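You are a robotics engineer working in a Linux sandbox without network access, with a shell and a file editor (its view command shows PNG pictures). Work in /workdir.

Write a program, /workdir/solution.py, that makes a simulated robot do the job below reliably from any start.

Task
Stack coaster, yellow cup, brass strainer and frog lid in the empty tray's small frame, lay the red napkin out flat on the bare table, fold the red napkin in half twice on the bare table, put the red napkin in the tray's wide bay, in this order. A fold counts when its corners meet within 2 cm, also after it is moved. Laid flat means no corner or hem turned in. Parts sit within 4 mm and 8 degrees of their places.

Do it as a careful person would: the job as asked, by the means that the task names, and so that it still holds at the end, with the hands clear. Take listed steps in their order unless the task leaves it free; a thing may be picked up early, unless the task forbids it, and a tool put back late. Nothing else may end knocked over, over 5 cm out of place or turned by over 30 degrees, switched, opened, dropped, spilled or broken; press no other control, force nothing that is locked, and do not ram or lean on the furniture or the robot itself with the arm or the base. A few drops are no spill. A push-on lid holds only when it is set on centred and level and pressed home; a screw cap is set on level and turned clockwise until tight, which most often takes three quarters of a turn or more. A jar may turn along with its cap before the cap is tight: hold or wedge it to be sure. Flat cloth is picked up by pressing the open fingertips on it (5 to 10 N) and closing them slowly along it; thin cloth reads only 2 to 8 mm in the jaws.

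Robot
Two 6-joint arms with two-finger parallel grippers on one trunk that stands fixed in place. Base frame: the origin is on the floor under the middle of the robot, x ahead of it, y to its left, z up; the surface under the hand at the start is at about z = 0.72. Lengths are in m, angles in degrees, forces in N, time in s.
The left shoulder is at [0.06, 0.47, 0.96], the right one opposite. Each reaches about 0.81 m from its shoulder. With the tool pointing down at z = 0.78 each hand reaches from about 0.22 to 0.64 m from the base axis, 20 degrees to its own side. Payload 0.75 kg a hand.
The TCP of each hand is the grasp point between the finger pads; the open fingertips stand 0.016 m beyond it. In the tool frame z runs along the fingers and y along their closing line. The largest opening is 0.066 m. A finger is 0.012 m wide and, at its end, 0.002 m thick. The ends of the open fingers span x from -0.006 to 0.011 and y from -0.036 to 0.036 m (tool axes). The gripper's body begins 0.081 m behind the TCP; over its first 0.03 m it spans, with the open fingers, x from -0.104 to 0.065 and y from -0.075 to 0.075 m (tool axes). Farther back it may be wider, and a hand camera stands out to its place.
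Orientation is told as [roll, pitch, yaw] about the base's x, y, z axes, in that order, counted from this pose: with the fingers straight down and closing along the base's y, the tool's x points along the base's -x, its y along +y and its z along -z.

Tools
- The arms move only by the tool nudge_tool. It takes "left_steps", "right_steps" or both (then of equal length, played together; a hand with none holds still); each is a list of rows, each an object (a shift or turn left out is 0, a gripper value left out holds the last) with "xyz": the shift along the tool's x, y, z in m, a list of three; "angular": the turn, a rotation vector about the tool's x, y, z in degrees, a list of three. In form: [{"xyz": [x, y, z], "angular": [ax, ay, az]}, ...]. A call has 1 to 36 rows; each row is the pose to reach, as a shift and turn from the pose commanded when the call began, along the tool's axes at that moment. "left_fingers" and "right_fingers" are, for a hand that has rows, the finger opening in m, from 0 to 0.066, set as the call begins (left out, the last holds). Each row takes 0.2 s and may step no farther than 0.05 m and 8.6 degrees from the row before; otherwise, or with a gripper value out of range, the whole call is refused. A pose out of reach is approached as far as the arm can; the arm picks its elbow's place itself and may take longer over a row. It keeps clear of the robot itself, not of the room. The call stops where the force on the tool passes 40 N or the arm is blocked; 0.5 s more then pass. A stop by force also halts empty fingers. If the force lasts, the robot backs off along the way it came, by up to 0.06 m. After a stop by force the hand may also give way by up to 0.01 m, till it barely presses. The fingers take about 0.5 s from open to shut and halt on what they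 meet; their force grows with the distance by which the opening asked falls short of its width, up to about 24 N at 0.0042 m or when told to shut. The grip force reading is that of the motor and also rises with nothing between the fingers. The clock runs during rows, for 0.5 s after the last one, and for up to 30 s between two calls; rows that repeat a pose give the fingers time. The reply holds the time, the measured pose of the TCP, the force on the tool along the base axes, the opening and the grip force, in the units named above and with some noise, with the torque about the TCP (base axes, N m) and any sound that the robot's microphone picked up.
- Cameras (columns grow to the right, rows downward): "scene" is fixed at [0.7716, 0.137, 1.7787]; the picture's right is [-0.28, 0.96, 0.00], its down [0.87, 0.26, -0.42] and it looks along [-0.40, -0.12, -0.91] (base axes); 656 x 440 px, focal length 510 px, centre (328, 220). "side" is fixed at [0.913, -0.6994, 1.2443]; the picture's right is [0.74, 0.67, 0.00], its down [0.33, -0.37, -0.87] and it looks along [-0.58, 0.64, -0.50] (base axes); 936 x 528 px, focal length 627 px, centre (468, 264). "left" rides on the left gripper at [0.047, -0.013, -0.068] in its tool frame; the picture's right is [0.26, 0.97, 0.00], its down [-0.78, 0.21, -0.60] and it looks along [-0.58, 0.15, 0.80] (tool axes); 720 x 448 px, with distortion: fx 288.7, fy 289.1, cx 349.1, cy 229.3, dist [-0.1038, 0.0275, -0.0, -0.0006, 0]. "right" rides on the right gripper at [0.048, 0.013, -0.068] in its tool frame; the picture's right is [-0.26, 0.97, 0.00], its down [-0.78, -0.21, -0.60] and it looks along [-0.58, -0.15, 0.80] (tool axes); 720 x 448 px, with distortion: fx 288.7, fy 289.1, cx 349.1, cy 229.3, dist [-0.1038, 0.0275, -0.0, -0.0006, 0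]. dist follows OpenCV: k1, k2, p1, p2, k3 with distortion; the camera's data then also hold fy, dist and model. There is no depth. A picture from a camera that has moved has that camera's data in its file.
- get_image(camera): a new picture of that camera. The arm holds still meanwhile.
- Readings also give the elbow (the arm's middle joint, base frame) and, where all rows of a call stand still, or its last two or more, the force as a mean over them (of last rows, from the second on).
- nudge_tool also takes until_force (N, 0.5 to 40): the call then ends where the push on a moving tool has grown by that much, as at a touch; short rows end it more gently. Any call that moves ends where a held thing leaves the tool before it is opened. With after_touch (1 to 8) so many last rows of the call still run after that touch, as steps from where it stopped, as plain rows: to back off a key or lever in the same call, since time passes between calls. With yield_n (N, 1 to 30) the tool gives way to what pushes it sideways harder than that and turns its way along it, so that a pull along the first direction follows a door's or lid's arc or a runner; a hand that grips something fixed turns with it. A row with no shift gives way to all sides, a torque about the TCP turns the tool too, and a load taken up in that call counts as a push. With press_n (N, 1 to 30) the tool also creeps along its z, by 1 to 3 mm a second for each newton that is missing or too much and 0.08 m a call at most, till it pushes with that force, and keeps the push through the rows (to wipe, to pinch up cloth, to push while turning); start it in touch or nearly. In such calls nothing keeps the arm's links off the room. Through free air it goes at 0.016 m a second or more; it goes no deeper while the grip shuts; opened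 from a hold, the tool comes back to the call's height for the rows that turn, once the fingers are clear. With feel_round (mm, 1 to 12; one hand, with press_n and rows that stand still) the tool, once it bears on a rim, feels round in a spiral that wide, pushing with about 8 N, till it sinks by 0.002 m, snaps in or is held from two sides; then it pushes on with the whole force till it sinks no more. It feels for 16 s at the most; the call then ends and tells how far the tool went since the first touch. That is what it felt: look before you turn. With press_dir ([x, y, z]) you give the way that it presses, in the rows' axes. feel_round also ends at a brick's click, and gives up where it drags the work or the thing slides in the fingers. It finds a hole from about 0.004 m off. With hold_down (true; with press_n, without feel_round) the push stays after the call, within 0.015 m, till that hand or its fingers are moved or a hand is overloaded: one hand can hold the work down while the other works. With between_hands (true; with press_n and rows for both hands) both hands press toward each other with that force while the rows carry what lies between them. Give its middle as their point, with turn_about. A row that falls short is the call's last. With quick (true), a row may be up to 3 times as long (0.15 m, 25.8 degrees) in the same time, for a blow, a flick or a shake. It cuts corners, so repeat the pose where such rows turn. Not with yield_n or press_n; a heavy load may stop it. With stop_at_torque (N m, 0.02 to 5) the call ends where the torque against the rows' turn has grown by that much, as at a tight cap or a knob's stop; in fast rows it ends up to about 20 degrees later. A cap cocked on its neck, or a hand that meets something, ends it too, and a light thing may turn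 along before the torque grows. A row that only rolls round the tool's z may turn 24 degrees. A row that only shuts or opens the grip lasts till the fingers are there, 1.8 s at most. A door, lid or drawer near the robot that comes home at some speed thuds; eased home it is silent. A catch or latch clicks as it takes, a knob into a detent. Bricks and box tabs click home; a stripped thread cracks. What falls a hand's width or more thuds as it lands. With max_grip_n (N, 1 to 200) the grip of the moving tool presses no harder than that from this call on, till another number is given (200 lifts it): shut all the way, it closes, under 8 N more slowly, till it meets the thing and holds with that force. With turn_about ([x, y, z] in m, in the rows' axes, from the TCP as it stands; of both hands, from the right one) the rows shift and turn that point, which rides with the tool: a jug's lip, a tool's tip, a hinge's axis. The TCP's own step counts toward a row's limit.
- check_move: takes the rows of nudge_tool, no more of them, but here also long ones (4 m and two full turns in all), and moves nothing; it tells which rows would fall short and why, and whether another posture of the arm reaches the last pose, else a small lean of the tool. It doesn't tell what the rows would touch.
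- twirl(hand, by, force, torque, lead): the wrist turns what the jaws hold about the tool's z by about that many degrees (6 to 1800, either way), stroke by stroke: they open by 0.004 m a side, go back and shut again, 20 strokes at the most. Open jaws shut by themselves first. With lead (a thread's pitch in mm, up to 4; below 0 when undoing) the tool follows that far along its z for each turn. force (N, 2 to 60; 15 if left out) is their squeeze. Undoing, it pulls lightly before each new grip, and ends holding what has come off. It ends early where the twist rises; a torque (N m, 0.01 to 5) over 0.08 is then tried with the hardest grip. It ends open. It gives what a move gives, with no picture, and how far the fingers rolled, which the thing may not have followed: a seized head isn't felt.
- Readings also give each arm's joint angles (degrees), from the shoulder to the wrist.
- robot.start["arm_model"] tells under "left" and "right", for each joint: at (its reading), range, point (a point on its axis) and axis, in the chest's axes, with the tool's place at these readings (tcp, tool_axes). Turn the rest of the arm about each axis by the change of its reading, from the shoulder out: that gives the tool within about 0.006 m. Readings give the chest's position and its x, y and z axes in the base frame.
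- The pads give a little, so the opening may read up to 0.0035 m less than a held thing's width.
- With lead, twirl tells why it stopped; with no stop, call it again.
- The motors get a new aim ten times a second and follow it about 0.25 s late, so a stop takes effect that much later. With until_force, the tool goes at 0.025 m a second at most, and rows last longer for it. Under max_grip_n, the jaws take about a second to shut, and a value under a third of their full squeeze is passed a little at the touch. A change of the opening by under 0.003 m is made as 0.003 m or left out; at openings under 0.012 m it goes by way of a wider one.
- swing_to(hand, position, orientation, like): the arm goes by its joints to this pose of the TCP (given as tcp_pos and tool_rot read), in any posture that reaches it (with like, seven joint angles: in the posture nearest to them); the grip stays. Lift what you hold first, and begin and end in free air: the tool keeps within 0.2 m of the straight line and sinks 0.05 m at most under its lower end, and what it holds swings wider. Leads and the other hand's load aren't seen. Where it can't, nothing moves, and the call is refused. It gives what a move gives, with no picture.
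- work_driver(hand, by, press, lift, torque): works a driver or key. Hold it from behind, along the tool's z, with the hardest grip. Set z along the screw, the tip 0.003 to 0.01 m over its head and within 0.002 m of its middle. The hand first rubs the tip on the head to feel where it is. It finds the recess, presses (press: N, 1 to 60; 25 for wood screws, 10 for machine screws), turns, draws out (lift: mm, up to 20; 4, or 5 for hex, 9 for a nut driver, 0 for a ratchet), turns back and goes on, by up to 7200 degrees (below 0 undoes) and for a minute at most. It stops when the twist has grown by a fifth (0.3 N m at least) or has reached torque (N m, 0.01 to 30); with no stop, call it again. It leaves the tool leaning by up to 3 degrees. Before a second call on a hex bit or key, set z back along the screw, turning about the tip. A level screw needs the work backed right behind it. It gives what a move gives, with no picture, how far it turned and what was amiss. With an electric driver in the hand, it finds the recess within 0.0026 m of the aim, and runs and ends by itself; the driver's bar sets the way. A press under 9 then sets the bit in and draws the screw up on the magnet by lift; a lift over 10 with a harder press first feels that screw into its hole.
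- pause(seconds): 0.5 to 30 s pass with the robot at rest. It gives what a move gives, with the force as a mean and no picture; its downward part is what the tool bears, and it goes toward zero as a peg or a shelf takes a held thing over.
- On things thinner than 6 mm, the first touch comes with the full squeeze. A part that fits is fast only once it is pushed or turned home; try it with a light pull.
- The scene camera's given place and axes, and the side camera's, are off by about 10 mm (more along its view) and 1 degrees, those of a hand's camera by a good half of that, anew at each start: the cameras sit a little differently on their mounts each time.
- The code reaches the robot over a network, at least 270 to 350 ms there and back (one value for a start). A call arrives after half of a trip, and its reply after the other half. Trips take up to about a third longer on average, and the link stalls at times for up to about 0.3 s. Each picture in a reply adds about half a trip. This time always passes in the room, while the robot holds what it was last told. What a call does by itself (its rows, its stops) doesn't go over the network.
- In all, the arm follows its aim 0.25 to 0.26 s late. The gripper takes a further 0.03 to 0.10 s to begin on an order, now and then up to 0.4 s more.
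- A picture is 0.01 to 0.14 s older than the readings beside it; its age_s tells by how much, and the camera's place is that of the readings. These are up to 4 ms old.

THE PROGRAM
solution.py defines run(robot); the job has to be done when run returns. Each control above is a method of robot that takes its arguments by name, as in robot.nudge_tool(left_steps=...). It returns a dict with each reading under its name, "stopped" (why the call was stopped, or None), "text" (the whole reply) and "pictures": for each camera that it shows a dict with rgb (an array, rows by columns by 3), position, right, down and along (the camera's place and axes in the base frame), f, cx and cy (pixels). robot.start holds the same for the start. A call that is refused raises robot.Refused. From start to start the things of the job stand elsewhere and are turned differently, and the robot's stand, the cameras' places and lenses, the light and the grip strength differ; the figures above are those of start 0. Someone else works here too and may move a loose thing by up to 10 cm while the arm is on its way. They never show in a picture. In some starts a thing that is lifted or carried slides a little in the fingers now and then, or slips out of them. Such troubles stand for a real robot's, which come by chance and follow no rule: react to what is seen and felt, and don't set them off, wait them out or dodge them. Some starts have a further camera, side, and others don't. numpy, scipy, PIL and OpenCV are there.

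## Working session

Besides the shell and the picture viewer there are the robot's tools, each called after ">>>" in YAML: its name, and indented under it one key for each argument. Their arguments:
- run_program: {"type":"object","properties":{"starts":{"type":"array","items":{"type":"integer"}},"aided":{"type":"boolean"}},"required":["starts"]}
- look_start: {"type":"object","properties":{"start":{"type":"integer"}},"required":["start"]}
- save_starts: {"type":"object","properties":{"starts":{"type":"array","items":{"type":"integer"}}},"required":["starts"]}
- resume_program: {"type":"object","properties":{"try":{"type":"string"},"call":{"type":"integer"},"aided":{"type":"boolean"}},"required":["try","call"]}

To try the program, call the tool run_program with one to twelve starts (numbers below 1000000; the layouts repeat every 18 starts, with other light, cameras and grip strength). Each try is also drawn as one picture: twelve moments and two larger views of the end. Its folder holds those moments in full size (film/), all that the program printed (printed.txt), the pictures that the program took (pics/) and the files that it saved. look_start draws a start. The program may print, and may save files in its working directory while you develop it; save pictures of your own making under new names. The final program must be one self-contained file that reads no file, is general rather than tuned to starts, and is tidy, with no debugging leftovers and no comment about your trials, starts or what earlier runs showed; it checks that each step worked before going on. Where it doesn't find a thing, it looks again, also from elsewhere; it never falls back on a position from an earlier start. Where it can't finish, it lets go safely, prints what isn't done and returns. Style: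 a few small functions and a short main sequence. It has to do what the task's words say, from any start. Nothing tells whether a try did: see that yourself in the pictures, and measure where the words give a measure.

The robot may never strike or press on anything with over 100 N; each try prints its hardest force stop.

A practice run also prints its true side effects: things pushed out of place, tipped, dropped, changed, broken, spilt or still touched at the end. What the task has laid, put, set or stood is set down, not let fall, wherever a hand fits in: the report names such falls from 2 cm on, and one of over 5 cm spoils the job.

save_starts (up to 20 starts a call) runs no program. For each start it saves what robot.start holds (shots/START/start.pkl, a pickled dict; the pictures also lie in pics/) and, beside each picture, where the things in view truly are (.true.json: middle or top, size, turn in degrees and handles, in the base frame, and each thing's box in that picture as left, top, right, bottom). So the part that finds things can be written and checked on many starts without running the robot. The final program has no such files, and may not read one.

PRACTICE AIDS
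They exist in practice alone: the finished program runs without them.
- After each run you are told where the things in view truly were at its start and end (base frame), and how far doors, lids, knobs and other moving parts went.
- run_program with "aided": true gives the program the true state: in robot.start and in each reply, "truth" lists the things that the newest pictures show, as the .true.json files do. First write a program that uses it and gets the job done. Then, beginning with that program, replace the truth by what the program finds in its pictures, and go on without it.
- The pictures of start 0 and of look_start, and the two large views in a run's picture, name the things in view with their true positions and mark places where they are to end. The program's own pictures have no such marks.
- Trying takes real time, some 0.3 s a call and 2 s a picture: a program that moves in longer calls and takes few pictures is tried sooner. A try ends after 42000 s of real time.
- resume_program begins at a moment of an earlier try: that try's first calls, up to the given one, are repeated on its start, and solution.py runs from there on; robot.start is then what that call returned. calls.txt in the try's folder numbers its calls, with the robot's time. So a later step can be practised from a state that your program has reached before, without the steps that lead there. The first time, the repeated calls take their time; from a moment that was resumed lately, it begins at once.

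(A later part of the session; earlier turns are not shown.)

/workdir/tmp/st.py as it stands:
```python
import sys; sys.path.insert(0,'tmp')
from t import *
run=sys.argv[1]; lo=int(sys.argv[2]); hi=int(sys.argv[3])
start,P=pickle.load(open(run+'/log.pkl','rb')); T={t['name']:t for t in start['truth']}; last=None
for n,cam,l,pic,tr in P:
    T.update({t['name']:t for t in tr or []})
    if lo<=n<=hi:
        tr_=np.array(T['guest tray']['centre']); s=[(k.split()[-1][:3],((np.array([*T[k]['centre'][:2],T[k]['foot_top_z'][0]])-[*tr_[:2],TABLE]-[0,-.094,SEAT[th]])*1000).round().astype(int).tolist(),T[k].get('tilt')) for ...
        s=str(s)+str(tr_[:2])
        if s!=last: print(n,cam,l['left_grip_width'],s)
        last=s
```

```bash
cd /workdir && cat src/h_fold.py; diff bak/src_166/g_lay.py src/g_lay.py
```

```text
# ---------------------------------------------------------------- folding the napkin
# For each fold the hands pinch both ends of the middle line and lift the napkin by it. Then they draw it
# toward the robot and down, so that the two hanging halves come to lie on each other.
P = {}

RIDGE = (0.001, 20, 6, 3)    # how readily hands yield that hold such a line
# Stations of the two draws: distance from the end, height, and tilt of the hands.
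FIRST_DRAW = [(.21, .15, 10), (.21, .125, 10), (.16, .095, 10), (.11, .08, 15), (.055, .055, 25), (0, .02, 35)]

# Where a hand pinches: between which corners, how far toward the second one and how far in from the rim;
# the lean that it likes; and by how much the cloth that it draws in from the two sides may differ.
Pinch = namedtuple("Pinch", "corners bias inset lean slack")


def radial(arm, point, line):
    """The heading along a line that points away from the arm's shoulder."""
    outward = heading(point - arm.shoulder)
    return outward + wrap(line - outward, 180)


def side_axes(corners, pinch):
    """The directions along the side that is to be pinched, and out of the cloth there."""
    first, second = corners[list(pinch.corners)]
    along = unit(second - first)
    return along, np.cross(along, UP) * np.sign(np.cross(along, UP) @ (first - corners.mean(0)))


def side_ends(outlines, corners, pinch):
    """Both ends of the side that is to be pinched, each in the outline for its corner; None where hidden."""
    along, out = side_axes(corners, pinch)
    return [outlines[k].farthest(corners[k], way * along + .3 * out) for k, way in zip(pinch.corners, (-1, 1))]


def corner_outlines(rig, corners, line):
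    """The napkin's outline at each corner, as the hand on that side sees it from above."""
    outlines = {}
    for pair in ((0, 1), (3, 2)):
        rig.travel({arm: aimed(at_height(corners[k], 0), radial(arm, corners.mean(0), line), 0, .09)
                    for arm, k in zip(rig.arms, pair)}, over=.07, grip=.06)
        for arm, k in zip(rig.arms, pair):
            outlines[k] = Outline(rig.look(arm), .6 * corners[k] + .4 * corners.mean(0), .14)
    return outlines


def side_middle(outlines, corners, pinch):
    """The point that is to be pinched, or None if the rim is not where it was."""
    (along, out), ends = side_axes(corners, pinch), side_ends(outlines, corners, pinch)
    if any(end is None for end in ends):
        return None
    middle = np.mean(ends, 0) + along * pinch.bias
    rim = np.vstack([outlines[k].rim[outlines[k].real] for k in pinch.corners]) - middle
    rim = rim[(np.abs(rim @ along) < .03) & (np.abs(rim @ out) < .035)]
    DBG('ends', *pinch.corners, ends, middle, along, out, rim)
    return at_height(middle + out * (np.median(rim @ out) - pinch.inset), .002) if len(rim) > 30 else None


def edge_pose(point, yaw, lean):
    """A hand with the lowest part of its fingertips on a point."""
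    return hand_pose(point, yaw, lean) @ frame(position=[-.0025 - .0085 * np.clip(lean / 8, -1, 1), 0, 0])


def line_grips(rig, points, pinches, width):
    """Both hands' poses on two points: in reach, clear of each other and leaning about as they would like."""
    leans, line = np.arange(-50, 51, 5), heading(points[0] - points[1])
    picks = np.indices((len(leans), len(leans))).reshape(2, -1)
    poses = {arm: np.array([edge_pose(point, radial(arm, np.mean(points, 0), line), lean) for lean in leans])[pick]
             for arm, point, pick in zip(rig.arms, points, picks)}
    strain = rig.room.strain(poses, {arm: width for arm in rig.arms}).max(1)
    best = np.argmin(((leans[picks].T - [pinch.lean for pinch in pinches]) ** 2).sum(1) / 1e6 + strain)
    DBG('grips', leans[picks[:, best]], strain[best], points)
    return {arm: poses[arm][best] for arm in poses} if strain[best] < Room.MARGIN else None


def bear_down(rig, shifts, force, grip=None):
    """Presses the hands on the table while their fingertips swing along it, about the point where the arm gives."""
    swings = {arm: np.r_[shift[:2], 0, np.cross(shift, UP) / .28] for arm, shift in shifts.items()}
    down = -unit(sum(arm.pose[2, :3] for arm in shifts))
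    rig.send({arm: [arm.row(nudged(arm.sent, swing * share)) for share in (.5, 1, 1)] for arm, swing in swings.items()},
             grip, {"press_n": force, "press_dir": down.tolist()})


def land(rig, arm, goal, force):
    """Presses the open fingertips on the cloth, again and again until they are centred on the goal."""
    aim, inward = goal, unit((arm.shoulder - goal[:3, 3]) * [1, 1, 0])
    for attempt in range(4):
        for height in (.05, .03)[not attempt:]:
            rig.move(lifted({arm: aim}, height))
        rig.move({arm: aim}, speed=0.04, free=False)
        bear_down(rig, {arm: inward * force * P.get('k', .0007)}, force)
        miss = (arm.tip - goal[:3, 3]) * [1, 1, 0]
        DBG('land', arm, goal)
        if abs(miss @ goal[:3, 1]) < .0015 and norm(miss) < .004:
            break
        aim = shifted(aim, -miss)


def iron(rig, arm, goal):
    """Presses the cloth flat between the places where the fingers are to pinch it."""
    for width in (.026, .004):
        rig.move(lifted({arm: goal}, .025), grip=width)
        rig.move({arm: goal}, speed=0.04, free=False)
        rig.press(arm, 10, 3)
        rig.move(lifted({arm: goal}, .04))


def pinch_line(rig, goals, width, force, ironed):
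    """Shuts both hands on the cloth at once, so that one ridge rises between them."""
    rig.travel(lifted(goals, .04), over=.06, give=RIDGE, grip=width, max_grip_n=200)
    for arm in ironed:
        iron(rig, arm, goals[arm])
        rig.move(lifted({arm: goals[arm]}, .04), grip=width)
    DBG('before', goals, width)
    for arm in sorted(goals, key=lambda arm: goals[arm][0, 3]):
        land(rig, arm, goals[arm], force)
    DBG('stage', goals, width)
    for narrower in np.arange(width - .008, .015, -.0079):
        bear_down(rig, {arm: (goals[arm][:3, 3] - arm.tip) * P.get('gain', .8) for arm in goals}, force, narrower)
        DBG('stage', goals, width)
    rig.stay(rig.arms, grip=0)


def uneven(rig, before, goals, pinches, width):
    """The hands that hold no cloth, or have not drawn it in alike from both sides."""
    corners, view, arms = before.corners(), rig.look(), []
    after = [Outline(view, corner, .07) for corner in corners]
    for arm, pinch in zip(rig.arms, pinches):
        along, drift = side_axes(corners, pinch)[0], arm.tip - goals[arm][:3, 3]
        ends = zip(side_ends([before] * 4, corners, pinch), side_ends(after, corners, pinch), (1, -1))
        drawn = [way * (now_ - then - drift) @ along for then, now_, way in ends if then is not None and now_ is not None]
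        DBG('drawn', arm, drawn)
        even = drawn and np.ptp(drawn) < pinch.slack and abs(np.mean(drawn) + .004 - width / 2) < .0065
        arms += [] if even and has_cloth(arm) else [arm]
    return arms


def pinch_middle(rig, pinches, width, force, ironed=()):
    """Pinches the napkin's middle line; lets go and begins again while the pinch is uneven."""
    for attempt in range(4):
        outline = overview(rig)
        corners = outline.corners()
        outlines = corner_outlines(rig, corners, heading(side_axes(corners, pinches[0])[1]))
        points = [side_middle(outlines, corners, pinch) for pinch in pinches]
        goals = all(point is not None for point in points) and line_grips(rig, points, pinches, width + .008)
        if goals:
            pinch_line(rig, goals, width, force, ironed)
            ironed = uneven(rig, outline, goals, pinches, width)
            if not ironed or (attempt == 3 and has_cloth(*rig.arms)):
                return True
            bear_down(rig, {arm: 0 * UP for arm in rig.arms}, force, width)
            let_go(rig, rig.arms, width)
    return False


def carried(held, place, yaw, tilt):
    """The hands that hold a line, moved so that it lies at a place across a heading, and tilted toward that."""
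    left, right = (pose[:3, 3] for pose in held.values())
    motion = level(place, yaw) @ np.linalg.inv(level(at_height((left + right) / 2, 0), heading(left - right) - 90))
    return {arm: tilted(motion @ pose, yaw, tilt) for arm, pose in held.items()}


def draw_stations(held, end, way):
    return [carried(held, end + [ahead, 0, height], 0, tilt) for ahead, height, tilt in way]


def easiest_end(rig, held, way, ends):
    """Of these ends of a draw, each with a cost, the one for which the hands have to turn aside least."""
    def cost(option):
        stations = fill(draw_stations(held, option[1], way), 0.04, 12)
        eased, strain = rig.ease(stations, RIDGE)
        twist = max(norm(gap(planned[arm], poses[arm])[1][::2]) for planned, poses in zip(stations, eased) for arm in held)
        return option[0] + 15 * strain + .2 * twist

    return min(ends, key=cost)[1]


def draw_down(rig, way, ends, pull=0.0):
    """Lifts the pinched line, pulls it taut, draws the napkin down toward the robot and lets go."""
    line = rig.left.tip - rig.right.tip
    held = {arm: shifted(arm.pose, unit(line) * pull * side) for arm, side in zip(rig.arms, (1, -1))}
    (ahead, height, tilt), yaw, end = way[0], wrap(heading(line) - 90), easiest_end(rig, held, way, ends)
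    first, last = at_height(rig.right.tip + line / 2, height), end + [ahead, 0, height]
    rig.steer(lifted(held, .03), give=RIDGE, speed=0.08)
    rig.steer(lifted(held, height - .005), give=RIDGE, speed=0.08)
    rig.steer(*[carried(held, first + (last - first) * share ** 2, yaw * (1 - share), tilt * share)
                for share in (.25, .5, .75, 1)], give=RIDGE, speed=0.1)
    DBG('over', end)
    rig.steer(*draw_stations(held, end, way[1:]), give=RIDGE, speed=0.06)
    DBG('down', end)
    rig.stay(rig.arms, grip=.025)
    rig.steer({arm: shifted(arm.pose, [-.012, 0, .03]) for arm in rig.arms}, speed=0.05)
    rig.steer(lifted(now(rig.arms), .05), give=FREE)


def ends_near(room, x, y, half):
    """Points where a draw of this half width can end, each with its distance from the best place."""
    x = max(room.edge + .016, x)
    low, high = lane(room, x, half)
    return [(abs(aside - y) + ahead, at_height([x + ahead, aside], 0))
            for aside in np.linspace(max(low, -.1), max(min(high, .07), low), 13) for ahead in (0, .02)]


def fold_once(rig):
    """Folds the flat napkin in half, to one side of the robot's middle."""
    if not pinch_middle(rig, [Pinch(corners, P.get('b1', -.002), .012, 15, .009) for corners in ((0, 3), (1, 2))], .04, 8):
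        return False
    ends = ends_near(rig.room, .33, P.get('y1', .045), SIDE / 2 + .012)
    draw_down(rig, FIRST_DRAW, ends, .007)
    return overview(rig).fills(.283, .143, .018)
3a4,9
> # Corners that trail over the table come to lie flat. So the hands lay the napkin down toward the robot
> # by its near corners; where those are not to be had, they first lay it down the other way round.
> 
> # Stations of a held hem on its way down: distance from the end, height, and lean of the hands.
> LAY = [(.34, .245, 55), (.205, .21, 35), (.125, .16, 20), (.055, .08, 10), (.012, .025, 10)]
> 
21,28c27,35
< def take_wad(rig, arm, wad, yaw):
<     """Pinches a wad of the heaped napkin lightly, at about this heading."""
<     options = [(abs(turn_) + lean, hand_pose(wad, yaw + turn_, lean)) for turn_ in range(-70, 71, 10) for lean in range(0, 41, 5)]
<     over = rig.room.arm_strain(arm, np.array([pose for _, pose in options]), .06)[1].max(1)
<     goal = options[np.argmin([cost for cost, _ in options] + 1e4 * np.maximum(over + .008, 0))][1]
<     rig.travel({arm: shifted(goal, UP * .07)}, grip=.06, max_grip_n=12)
<     if rig.room.top_near(wad, 0) > TABLE and not still_there(DISH, rig.look(arm)):
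<         return False
---
> def cheapest(rig, arm, options, width):
>     """Of these poses, each with a cost, the best one that the arm can take. Or None."""
>     over = rig.room.arm_strain(arm, np.array([pose for _, pose in options]), width)[1].max(1)
>     best = np.argmin([cost for cost, _ in options] + 1e4 * np.maximum(over + .008, 0))
>     return options[best][1] if over[best] < .003 else None
> 
> 
> def pinch_wad(rig, arm, goal):
>     """Presses the open fingertips on the cloth below them and shuts them."""
32c39
<     return arm.width > .002
---
>     return arm.width > .0006
35c42
< def draw_out(rig, site):
---
> def draw_out(rig, outline, site):
38c45,51
<     if take_wad(rig, arm, at_height(overview(rig, .02).middle + toward(yaw - 10) * .043, .008), yaw):
---
>     wad = at_height(outline.middle + toward(yaw - 10) * .043, .008)
>     goal = cheapest(rig, arm, [(abs(turn_) + lean, hand_pose(wad, yaw + turn_, lean))
>                                for turn_ in range(-70, 71, 10) for lean in range(0, 41, 5)], .06)
>     if goal is None:
>         raise Trouble("cannot reach the napkin in the dish")
>     rig.travel({arm: shifted(goal, UP * .07)}, grip=.06, max_grip_n=12)
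>     if still_there(DISH, rig.look(arm)) and pinch_wad(rig, arm, goal):
50,56c63,99
< def flat_corners(outline):
<     """The napkin's corners if it lies flat, with each of them sharp; else None."""
<     corners = outline.corners()
<     sides, diagonals = (norm(corners - np.roll(corners, step, 0)) for step in (1, 2))
<     sharp = all(outline.tip_near(corner, .008, span=16, widest=115) for corner in corners)
<     return corners if sharp and sides.min() > .24 and diagonals.min() > .355 and outline.area > .064 else None
< 
---
> def far_grips(rig, outline, site):
>     """Pinches near the napkin's two far corners, or one pinch where both hands do not fit or reach."""
>     goals = {}
>     for arm, side in sorted(zip(rig.arms, (1, -1)), key=lambda hand: -hand[1] * site[1]):
>         goal = cheapest(rig, arm, [(lean / 2 - 1000 * point @ toward(55 * side),
>                                     hand_pose(at_height(point, .003), heading(point - arm.shoulder) * .8, lean))
>                                    for point in [outline.middle, *outline.inner] for lean in (0, 15, 30)], .04)
>         if goal is not None and rig.ease([{**goals, arm: goal}], (0, 0, 0, 0), .04)[1] < .003:
>             goals[arm] = goal
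>     if not goals:
>         raise Trouble("cannot reach the napkin")
>     return goals
> 
> 
> def shake_out(rig, outline, site):
>     """Lifts the napkin by the top layer of its far side, and lays it down away from the robot."""
>     goals = far_grips(rig, outline, site)
>     rig.travel(lifted(goals, .06), grip=.04, max_grip_n=200)
>     held = [arm for arm, goal in goals.items() if pinch_wad(rig, arm, goal)]
>     if len(held) == len(goals):
>         half = norm(held[0].tip - held[-1].tip) / 2
>         way = [{arm: hand_pose(site + [SIDE - back, half * side, height], -30 * side, 10)
>                 for arm, side in zip(rig.arms, (1, -1)) if arm in held} for back, height, _ in [(.34, .32, 0), *LAY]]
>         rig.steer(lifted(now(held), .05), speed=0.08)
>         rig.steer(lifted(now(held), .2), way[0], give=(0.003, 15, 20, 15), free=False)
>         rig.steer(*way[1:], give=(0.003, 15, 20, 15), speed=0.1, free=False)
>     let_go(rig, list(goals))
> 
> 
> def near_hem(rig, outline):
>     """Two neighbouring corners on the near or right side that the left and the right hand can take. Or None."""
>     tips = outline.tips(widest=112)
>     pairs = [(left, right) for left, right in zip(tips, tips[1:] + tips[:1])
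>              if -140 < heading(right[0] - left[0]) < -10 and .12 < norm(right[0] - left[0]) < .3
>              and rig.room.bare([left[0], right[0]], .012)
>              and all(stance(rig, arm, *tip)[0] < NO_WAY for arm, tip in zip(rig.arms, (left, right)))]
>     return max(pairs, key=lambda pair: pair[1][0] @ toward(-98), default=None)
58,61d100
< def right_corner(rig, outline):
<     """The corner for the right hand: on the bare table, in its reach and farthest to the near right. Or None."""
<     tips = [tip for tip in outline.tips(widest=110) if rig.room.bare([tip[0]], .012) and stance(rig, rig.right, *tip)[0] < NO_WAY]
<     return max(tips, key=lambda tip: tip[0] @ toward(-98), default=None)
63,65c102,103
< 
< def take_in_turn(rig, outline, corner):
<     """Pinches the right corner, pulls the near hem straight by it, and pinches the corner at the hem's other end."""
---
> def take_in_turn(rig, first, other):
>     """Pinches a corner with the right hand, pulls a hem straight by it, and pinches the hem's other end."""
67,68c105
<     other = outline.rim[np.argmax(outline.rim @ toward(heading(corner[0] - outline.middle) - 85))]
<     if not pinch_corners(rig, {right: corner}):
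---
>     if not pinch_corners(rig, {right: first}):
70,75c107,111
<     way = min(heading(right.tip - other), -55)
<     goal = at_height(other + toward(way) * max(norm(right.tip - other), .25), .025)
<     goal[2] += rig.room.top_near(goal, .05) - TABLE
<     rig.steer(lifted(now([right]), goal[2] - right.tip[2]), {right: hand_pose(goal, way + 135, 10)}, speed=0.08)
<     corner = Outline(rig.look(), other, .12).tip_near(other, .06)
<     return bool(corner) and pinch_corners(rig, {left: (corner[0], heading(right.tip - corner[0]) + 45)}) and has_cloth(right)
---
>     way = heading(right.tip - other[0]) - P.get('swing', 0)
>     goal = at_height(other[0] + toward(way) * max(norm(right.tip - other[0]), .235), P.get('lift', .05))
>     rig.steer(lifted(now([right]), .035), {right: hand_pose(goal, way + 135, 10)}, speed=0.08)
>     other = Outline(rig.look(), other[0], .16).tip_near(other[0], .1)
>     return bool(other) and pinch_corners(rig, {left: (other[0], heading(right.tip - other[0]) + 45)}) and has_cloth(right)
80c116
<     far = min(.345, .675 - site[0])
---
>     far = min(LAY[0][0], .67 - site[0])
82c118
<     rig.steer(hem(rig, site, 0, .08, .15), hem(rig, site, 0, .2, .31, 35), hem(rig, site, 0, far, .30, 55),
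---
>     rig.steer(hem(rig, site, .08, .15, 10), hem(rig, site, .2, .31, 35), hem(rig, site, far + .005, .30, 55),
84,85c120
<     rig.steer(*[hem(rig, site, 0, *station) for station in ((far - .005, .245, 55), (.205, .21, 35), (.125, .16, 20),
<                                                             (.055, .08), (.012, .025))],
---
>     rig.steer(*[hem(rig, site, min(ahead, far), height, lean) for ahead, height, lean in LAY],
87c122
<     rig.steer(hem(rig, site, 0, .002, .006), speed=0.06, free=False)
---
>     rig.steer(hem(rig, site, .002, .006, 10), speed=0.06, free=False)
97a133,140
> def lies_flat(outline, site):
>     """Whether the napkin lies flat at the site, with each of its corners sharp."""
>     corners = outline.corners()
>     sides, diagonals = (norm(corners - np.roll(corners, step, 0)) for step in (1, 2))
>     return (all(outline.tip_near(corner, .008, span=16, widest=115) for corner in corners) and outline.area > .064
>             and sides.min() > .24 and diagonals.min() > .355 and norm(corners[:2].mean(0) - site) < .05)
> 
> 
99,113c142,159
<     """Lays the napkin out flat and returns its corners."""
<     for attempt in range(5):
<         outline = overview(rig)
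<         if flat_corners(outline) is not None:
<             return flat_corners(outline)
<         corner = norm((outline.middle - DISH.place)[:2]) > .08 and right_corner(rig, outline)
<         if not corner:
<             draw_out(rig, lay_site(rig.room))
<             continue
<         site = lay_site(rig.room)
<         for _ in range(3 * take_in_turn(rig, outline, corner)):
<             spread(rig, site)
<             if not has_cloth(*rig.arms) or trails_flat(rig, site):
<                 break
<         let_go(rig, rig.arms)
---
>     """Lays the napkin out flat on the bare table."""
>     tries = 0
>     for attempt in range(10):
>         outline, site = overview(rig), lay_site(rig.room)
>         if lies_flat(outline, site):
>             return
>         pair = tries < 2 and near_hem(rig, outline)
>         if norm((outline.middle - DISH.place)[:2]) < .06:
>             draw_out(rig, overview(rig, .02), site)
>         elif pair:
>             for _ in range(3 * take_in_turn(rig, *pair[::-1])):
>                 spread(rig, site)
>                 if not has_cloth(*rig.arms) or trails_flat(rig, site):
>                     break
>             let_go(rig, rig.arms)
>         else:
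>             shake_out(rig, outline, site)
>         tries = tries + 1 if pair else 0
```

```bash
cd /workdir && cat dev/st.py dev/pt.py dev/log3.py dev/var.py dev/x44.py b.sh build.sh
```

```text
# ---- states and cloth logging
def skey(r): return f"/workdir/states/{r['t']:.1f}_{r['left_joint angles'][0]:.0f}_{r['right_joint angles'][1]:.0f}.pkl"
def save(rig,tag,**extra):
    R=SPY[0]; rig.stay(rig.arms); M=(*rig.arms,rig.stand)
    pickle.dump(dict(err=[a.error for a in M],poses=[th.pose for th in THINGS],boxes=rig.room.boxes,edge=rig.room.edge,woods=[a.wood for a in M],model=R.start['arm_model'],n=R.n,tag=tag,extra=extra,floor=[a.floor for a in rig.arms],play=[a.play for a in rig.arms],sent=[a.sent for a in rig.arms]),open(skey(R.last),'wb'))
    log('RES state',tag,R.n)
def begin(robot,force=None):
    R=Spy(robot); SPY.append(R)
    if R.start['t']<1: return R,Rig(R),None,{}
    import glob
    key=lambda f:np.array([float(x) for x in f.split('/')[-1][:-4].split('_')])
    fs=sorted(glob.glob('/workdir/states/*.pkl'),key=lambda f:np.abs(key(f)-key(skey(R.start))).sum())
    if force: fs=glob.glob(f'/workdir/states/{force}*.pkl')
    log('state file',fs[0],skey(R.start))
    S=pickle.load(open(fs[0],'rb')); R.start=dict(R.start); R.start['arm_model']=S['model']; rig=Rig(R); R.n=S['n']
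    for a,e,w in zip((*rig.arms,rig.stand),S['err'],S['woods']): a.error,a.wood=e,w
    for th,p in zip(THINGS,S['poses']): th.put(p)
    for a,p,s in zip(rig.arms,S.get('play',[]),S.get('sent',[])):
        if not force: a.play,a.sent=p,s
    for a,f in zip(rig.arms,S.get('floor',[])): a.floor=f
    rig.room.boxes,rig.room.edge=S['boxes'],S['edge']
    return R,rig,S['tag'],S['extra']
HAS={}
def tc(pic=True):
    """true corners in the model's frame"""
    R=SPY[0]
    if pic:
        if HAS.get('side',True):
            try: R.get_image(camera='side')
            except Exception: HAS['side']=False; R.n-=0
        if not HAS.get('side',True): R.get_image(camera='scene')
    if 'red napkin' not in R.T: return np.zeros((4,3))
    g=(TRAY.place-tfoot(TRAY))*[1,1,0]
    return np.array(R.T['red napkin']['own_corners'])+np.nan_to_num(g)
def tn(): t=SPY[0].T.get('red napkin',{}); return t.get('lies_open'),t.get('top_z')
def sloc(st,v): v=np.asarray(v); return mm([v@st.along,v@st.across,v[2]])
def nearest(c,p): return int(np.argmin(norm((c-p)[:,:2])))
def wide(c): return int(max(norm(a-b) for a in c for b in c)*1000)
TOPS=[]
def top(view,mid,h=.003,r=.16):
    x,y=np.meshgrid(np.arange(r,-r,-r/150),np.arange(r,-r,-r/150),indexing='ij'); pts=np.dstack([x+mid[0],y+mid[1],0*x+TABLE+h])
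    im=sample(view.rgb,view.project(pts)).copy(); TOPS.append(im); cv2.imwrite(f'top{len(TOPS):02d}.png',im[...,::-1])
def pointing(tip,h,slope,roll): return hand_pose(tip,h,90-slope)@frame(turn(UP*np.radians(roll)))
def shovel(low,h,slope,roll,w=OPEN):
    return pointing(np.array(low)+(toward(h)*np.sin(np.radians(slope))+UP*np.cos(np.radians(slope)))*(w/2+.002),h,slope,roll)
def lowtip(a): return min([apply(a.pose,[0,s*(a.width/2+.002),0]) for s in (1,-1)],key=lambda q:q[2])
def inhand(a,p): return mm((p-a.tip)@a.pose[:3,:3])
def jj(a): return np.degrees(a.joints[3:]).round().astype(int).tolist()
def scoop(R,rig,a,edge,h,slope,roll,Q,idx):
    """edge: point on the hem where the finger goes in"""
    F=lambda d,z,w=OPEN:{a:shovel(edge+toward(h)*d+UP*z,h,slope,roll,w)}; back=Q.get('back',.012); c0=tc(False); z=Q.get('zc',-.002)
    rel=lambda:((lowtip(a)-edge)@level([0,0,0],h)[:3,:3]*1000).round(1).tolist(); L=[]
    rig.move(F(-back,.03),speed=.06); rig.move(F(-back,.012),speed=.04); rig.move(F(-back,z),speed=.02,free=False); L.append(rel())
    for d in Q.get('ds',(.008,.024)):
        rig.move(F(d,z),speed=Q.get('speed',.03),free=False); R.get_image(camera=a.side); L.append((rel(),mm((tc(False)-c0)[idx])))
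    rig.stay([a],grip=0,max_grip_n=200); c=tc(); log('RES scoop',a.side[0],*L); log('RES   w',a.width,'tip',loc(a.tip-edge,h),'moved',mm((c-c0)[idx]),'in',[inhand(a,p) for p in c[idx]],jj(a))
def h_draw(r,rig,o,site): c=tc(); log('RES heap',mm(c-site),tn())
wrapfn('draw_out',h_draw)
def h_shake(r,rig,o,site): c=tc(); log('RES shake',mm(c-site),tn()); top(look_over(rig),c.mean(0),r=.22)
wrapfn('shake_out',h_shake)
def h_far(r,rig,o,site): log('RES  far',[(a.side[0],mm(g[:2,3]),show(g)) for a,g in r.items()])
wrapfn('far_grips',h_far)
def h_near(r,rig,o): c=tc(False); log('RES  near',r and [(nearest(c,t[0]),mm([min(norm((c-t[0])[:,:2]))])) for t in r])
wrapfn('near_hem',h_near)
def rectof(o):
    (_,wh,a)=cv2.minAreaRect(o.rim[:,:2].astype(np.float32)); c=o.corners(); return mm(sorted(wh)),round(wrap(a,90)),round(o.area/wh[0]/wh[1],2),mm(norm(c-np.roll(c,1,0)))
_lo=look_over
def look_over(rig): HAS['view']=_lo(rig); return HAS['view']
def h_over(r,rig,h=None):
    HAS['ol']=r; log('RES  overview',round(r.area,4),*rectof(r),tn())
wrapfn('overview',h_over)
def h_close(r,rig,corners,w):
    c=tc(False); log('RES  close',r and [(a.side[0],nearest(c,t[0]),mm(t[0]-c[nearest(c,t[0])]),round(t[1])) for a,t in r.items()])
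wrapfn('close_ups',h_close)
def h_sweep(r,rig,goals,w):
    c=tc(); c=c[HAS['o1']] if w>.06 else c
    log('RES  sweep',r,[(a.side[0],a.width,show(g),mm(a.tip-g[:3,3]),[mm((p-a.tip)@a.pose[:3,:3]) for p in c if norm(p-a.tip)<.05]) for a,g in goals.items()])
wrapfn('sweep',h_sweep)
def h_spread(r,rig,site): c=tc(); log('RES  spread',sides(c),tn())
wrapfn('spread',h_spread)
def h_trail(r,rig,site): log('RES  trails',r)
wrapfn('trails_flat',h_trail)
def sv(t,**X):
    save(HAS['rig'],t,o1=HAS.get('o1'),**X)
    if P.get('stop')==t: raise Trouble('stop')
def h_lay(r,rig):
    r=HAS['ol'].corners(); c=tc(False); o=[nearest(c,p) for p in r]; HAS['o1']=[o[k] for k in (0,3,1,2)]; c=c[o]
    log('RES laid',o,mm(norm(c-np.roll(c,1,0))),mm(norm(c-np.roll(c,2,0))[:2]),mm(c[:,2]-TABLE),tn()); shot()
TOPS=[]
def top(view,mid,h=.003,r=.16):
    x,y=np.meshgrid(np.arange(r,-r,-r/150),np.arange(r,-r,-r/150),indexing='ij'); pts=np.dstack([x+mid[0],y+mid[1],0*x+TABLE+h])
    im=sample(view.rgb,view.project(pts)).copy(); TOPS.append(im); cv2.imwrite(f'top{len(TOPS):02d}.png',im[...,::-1])
def shot(): top(HAS['view'],HAS['ol'].middle)
def mtilt(a): return round(float(np.degrees(np.arcsin(a.pose[2,1]))),1)
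def DBG(n,*a):
    rig=HAS['rig']
    if n=='before':
        goals,w=a; ax=unit(goals[rig.left][:3,1]*[1,1,0]); HAS['ax']=ax=ax*np.sign(ax[0]+ax[1]); c=HAS['c0']=tc(); L,R_=rig.arms; HAS['tl']={x:[mtilt(x)] for x in rig.arms}
        HAS['own']=own=(L,L,R_,R_) if abs(ax[0])>.7 else [max(rig.arms,key=lambda x:goals[x][0,3])]*4; log('RES  before',mm([(c[i]-goals[x][:3,3])@ax for i,x in zip(HAS['o1'],own)]))
    if n=='stage':
        for x in rig.arms: HAS['tl'][x].append(mtilt(x))
        log('RES   st',[mm((x.tip-g[:3,3])@g[:3,:2]) for x,g in a[0].items()])
    if n=='land': log('RES   land',a[0].side[0],mm((a[0].tip-a[1][:3,3])@a[1][:3,:3]),mtilt(a[0]))
    if n=='drawn': log('RES  drawn',a[0].side[0],mm(a[1]))
    if n=='grips': log('RES  grips',a[0],mm([a[1],norm(a[2][0]-a[2][1])]))
    if n=='down': HAS['end']=a[0]; log('RES  down',a[0][:2].round(3),mm([norm(rig.left.tip-rig.right.tip)]),[show(x.pose) for x in rig.arms],[x.width for x in rig.arms])
def h_f1(r,rig):
    c=tc(); o=HAS['o1']; log('RES F1',r,'T-B left',mm(c[o[1]]-c[o[0]]),'right',mm(c[o[3]]-c[o[2]])); shot()
def h_pl(r,rig,goals,*_):
    c=tc(); ax=HAS['ax']; o=HAS['o1']; log('RES  tilts',*HAS['tl'].values())
    log('RES pinch',[round(a.width*1000,1) for a in rig.arms],'hand',mm([(a.tip-g[:3,3])@ax for a,g in goals.items()]),'moved',mm((c-HAS['c0'])[o]@ax),'now',mm([(c[i]-x.tip)@ax for i,x in zip(o,HAS['own'])]))
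wrapfn('pinch_line',h_pl)
_DBG=DBG
def EU(end,p): return mm(np.asarray(p)@end.axes.T)
def O4(c): o=HAS['o1']; return c[[o[0],o[1],o[3],o[2]]]   # bottom to top in the packet
def held_idx(end): return slice(2,4) if end.side>0 else slice(0,4)
def pics(rig,*arms):
    if P.get('pics',1):
        for a in arms: SPY[0].get_image(camera=a.side)
def DBG(n,*a):
    rig=HAS['rig']; _DBG(n,*a)
    if n=='end': end=a[0]; c=HAS['c0']=O4(tc()); log('RES end',end.side,mm(end.corner[:2]),round(end.yaw),EU(end,c-end.corner))
    if n=='crease': log('RES  crease',mm(a[1:]))
    if n=='pinched': end=a[0]; A=rig.arms[::end.side][0]; c=O4(tc()); log('RES  pinched',A.width,show(A.pose),EU(end,A.tip-end.corner),'seen',EU(end,a[1]-end.corner),'moved',EU(end,(c-HAS['c0'])[held_idx(end)]))
    if n=='raised':
        end=a[0]; A=rig.arms[::end.side][0]; c=O4(tc()); log('RES  raised',A.width,EU(end,A.tip-end.corner),'seen',a[1] is not None and EU(end,a[1]-end.corner),'true',EU(end,c[held_idx(end)]-end.corner),'far',EU(end,(c-HAS['c0'])[:2]))
    if n=='round': end=a[0]; B=rig.arms[::end.side][1]; c=O4(tc()); log('RES  round',show(B.pose),jj(B),EU(end,B.tip-a[2][:3,3]),'bite',mm(a[3]@(B.tip-a[1])),'true',mm((B.tip-c[held_idx(end)])@a[3].T),'ear',mm([end.ear]))
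    if n=='far':
        aim,seen,cr=a; c=O4(tc()); o=at_height(c[:2].mean(0),0); log('RES  far',mm(o[:2]),'seen',seen is not None and EU(aim,seen-o)[:2],cr is not None and EU(aim,cr-o)[:2],'c',EU(aim,c-o),'tips',[EU(aim,x.tip-o) for x in rig.arms],[show(x.pose) for x in rig.arms],mm([x.width for x in rig.arms]))
    if n=='off': c=O4(tc()); o=at_height(c[:2].mean(0),0); log('RES  off',mm(o[:2]),mm(c-o),'tip',mm(a[0].tip-o))
    if n=='carry':
        c=O4(tc()); L=rig.left; log('RES  carry',a[0],L.width,show(L.pose),mm(L.tip-TRAY.place),[inhand(L,p) for p in c])
        if P.get('pics',1): SPY[0].get_image(camera='scene')
def h_take(r,rig,corners,side,w):
    B=rig.arms[::side][1]; c=O4(tc()); pics(rig,B); log('RES  taken',bool(r),[x.width for x in rig.arms],[inhand(B,p) for p in c[2 if side>0 else 0:]])
wrapfn('take_end',h_take)
def fin(c): c=O4(c); return f"3D {wide(c)} xy {wide(c*[1,1,0])} {mm(c-at_height(c.mean(0),0))}"
def h_f2(r,rig): log('RES F2',r,fin(tc())); shot()
def h_stow(r,rig):
    top(HAS['view'],apply(TRAY.pose,[0,.02,0]),.01); c=tc(); t=SPY[0].T['red napkin']; g=(TRAY.place-tfoot(TRAY))*[1,1,0]; bay=apply(TRAY.pose,[0,.044,0])
    b=(np.array(t['corners'])+g-bay)[:,:2]; log('RES STOW',fin(c),'box',mm(b.min(0)),mm(b.max(0)),tn())
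def staged(name,hook,tag):
    wrapfn(name,hook); f=globals()[name]
    def g(rig,*a):
        r=f(rig,*a)
        if r is None or r: sv(tag,args=a)
        return r
    globals()[name]=g
staged('lay_out',h_lay,'laid'); staged('fold_once',h_f1,'t1'); staged('fold_again',h_f2,'t2')
VAR=dict(y1=[.045,.045,-.045],iron=[0,1],tries=[2])
def run(robot):
    P.update(popq() if robot.start['t']>1 else variant(robot)); log('RES P',P)
    R,rig,tag,X=begin(robot,P.get('force')); HAS.update(rig=rig,o1=X.get('o1'))
    try:
        if tag is None:
            survey(rig)
            for p in PARTS: stack(rig,p)
            park(rig); rig.look(); log('RES final',[trel(p)[:2] for p in PARTS]); sv('stacked'); tag='stacked'
        if tag=='t1':
            if not fold_again(rig): raise Trouble('F2')
        elif tag not in('t2','c2'): fold_napkin(rig)
        try: stow(rig)
        finally: look_over(rig); h_stow(0,rig)
    except Trouble as e: log('RES Trouble',e); tc()
    except Exception: log('RES Error',traceback.format_exc()[-600:])
    dump(R)
#!/bin/sh
cd /workdir; ./build.sh dev/st.py dev/pt.py dev/log3.py dev/var.py dev/x44.py "$@"
#!/bin/sh
# usage: build.sh [dev main]; without argument: the final program
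cd /workdir
if [ -n "$1" ]; then cat src/*.py dev/hooks.py "$@" > solution.py; else cat src/*.py > solution.py; fi
python3 -m py_compile solution.py && wc -l solution.py
```

```bash
cd /workdir; grep ^RES runs/196_*/dev.txt | cut -c1-330
```

```text
RES Q dict(stop='t2')
RES P {'stop': 't2'}
RES  overview 0.0361 [136, 291] 4 0.91 [133, 274, 126, 283] (0.5, 0.739)
RES end 1 [470, -70] 95 [[280, 8, 4], [285, -3, 12], [8, 0, 7], [2, 2, 3]]
RES  crease [-16, 133]
RES  pinched 0.002 hd-86 t27>-19 [-1, 118, 12] seen [-8, 5, 6] moved [[-1, 3, 0], [-1, 0, 0]]
RES  raised 0.002 [23, 69, 117] seen [-17, 12, 20] true [[1, 8, 21], [-9, 10, 16]] far [[-10, 3, 0], [-11, 3, -2]]
RES  raised 0.002 [23, 69, 120] seen [-16, 12, 18] true [[0, 8, 23], [-10, 10, 18]] far [[-12, 3, 0], [-13, 3, -2]]
RES  round hd-61 t51>94 [76, 43, 21] [1, -3, 1] bite [27, 20] true [[11, 13], [21, 19]] ear [15]
RES  taken True [0.002, 0.002] [[-21, 6, -7], [-27, 5, -12]]
RES  far [442, 34] seen [-8, -4] False c [[-2, 6, 4], [2, -6, 11], [-230, 3, 99], [-239, 0, 101]] tips [[-237, 105, 106], [-225, 22, 88]] ['hd-41 t52>-48', 'hd-6 t41>66'] [2, 2]
RES  far [443, 31] seen [1, -8] False c [[-1, 6, 3], [2, -6, 11], [-85, 9, 104], [-96, 6, 110]] tips [[-68, 111, 113], [-84, 25, 90]] ['hd27 t33>-43', 'hd2 t32>41'] [2, 2]
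RES  far [443, 31] seen [0, -9] False c [[-1, 6, 3], [2, -6, 11], [-68, 7, 86], [-76, 3, 92]] tips [[-36, 109, 90], [-67, 24, 70]] ['hd43 t33>-40', 'hd2 t30>36'] [2, 2]
RES  far [444, 31] seen False False c [[-1, 6, 3], [1, -6, 11], [-48, 9, 53], [-53, 5, 62]] tips [[-17, 106, 43], [-50, 26, 38]] ['hd66 t31>-38', 'hd-0 t24>26'] [2, 2]
RES  off [444, 31] [[-6, -1, 3], [6, 1, 11], [-8, -47, 53], [-4, -53, 61]] tip [-26, -49, 38]
RES  off [444, 31] [[-6, -1, 1], [6, 2, 2], [-3, -6, 3], [2, -13, 3]] tip [-27, -49, 38]
RES  off [444, 31] [[-6, -1, 1], [6, 2, 2], [-3, -6, 3], [2, -13, 3]] tip [-28, -11, 33]
RES  overview 0.0182 [140, 143] -3 0.91 [130, 133, 136, 140] (0.26, 0.746)
RES F2 True 3D 15 xy 15 [[-5, 4, 1], [6, 6, 2], [-2, -1, 3], [2, -8, 3]]
RES state t2 283
RES Trouble stop
```

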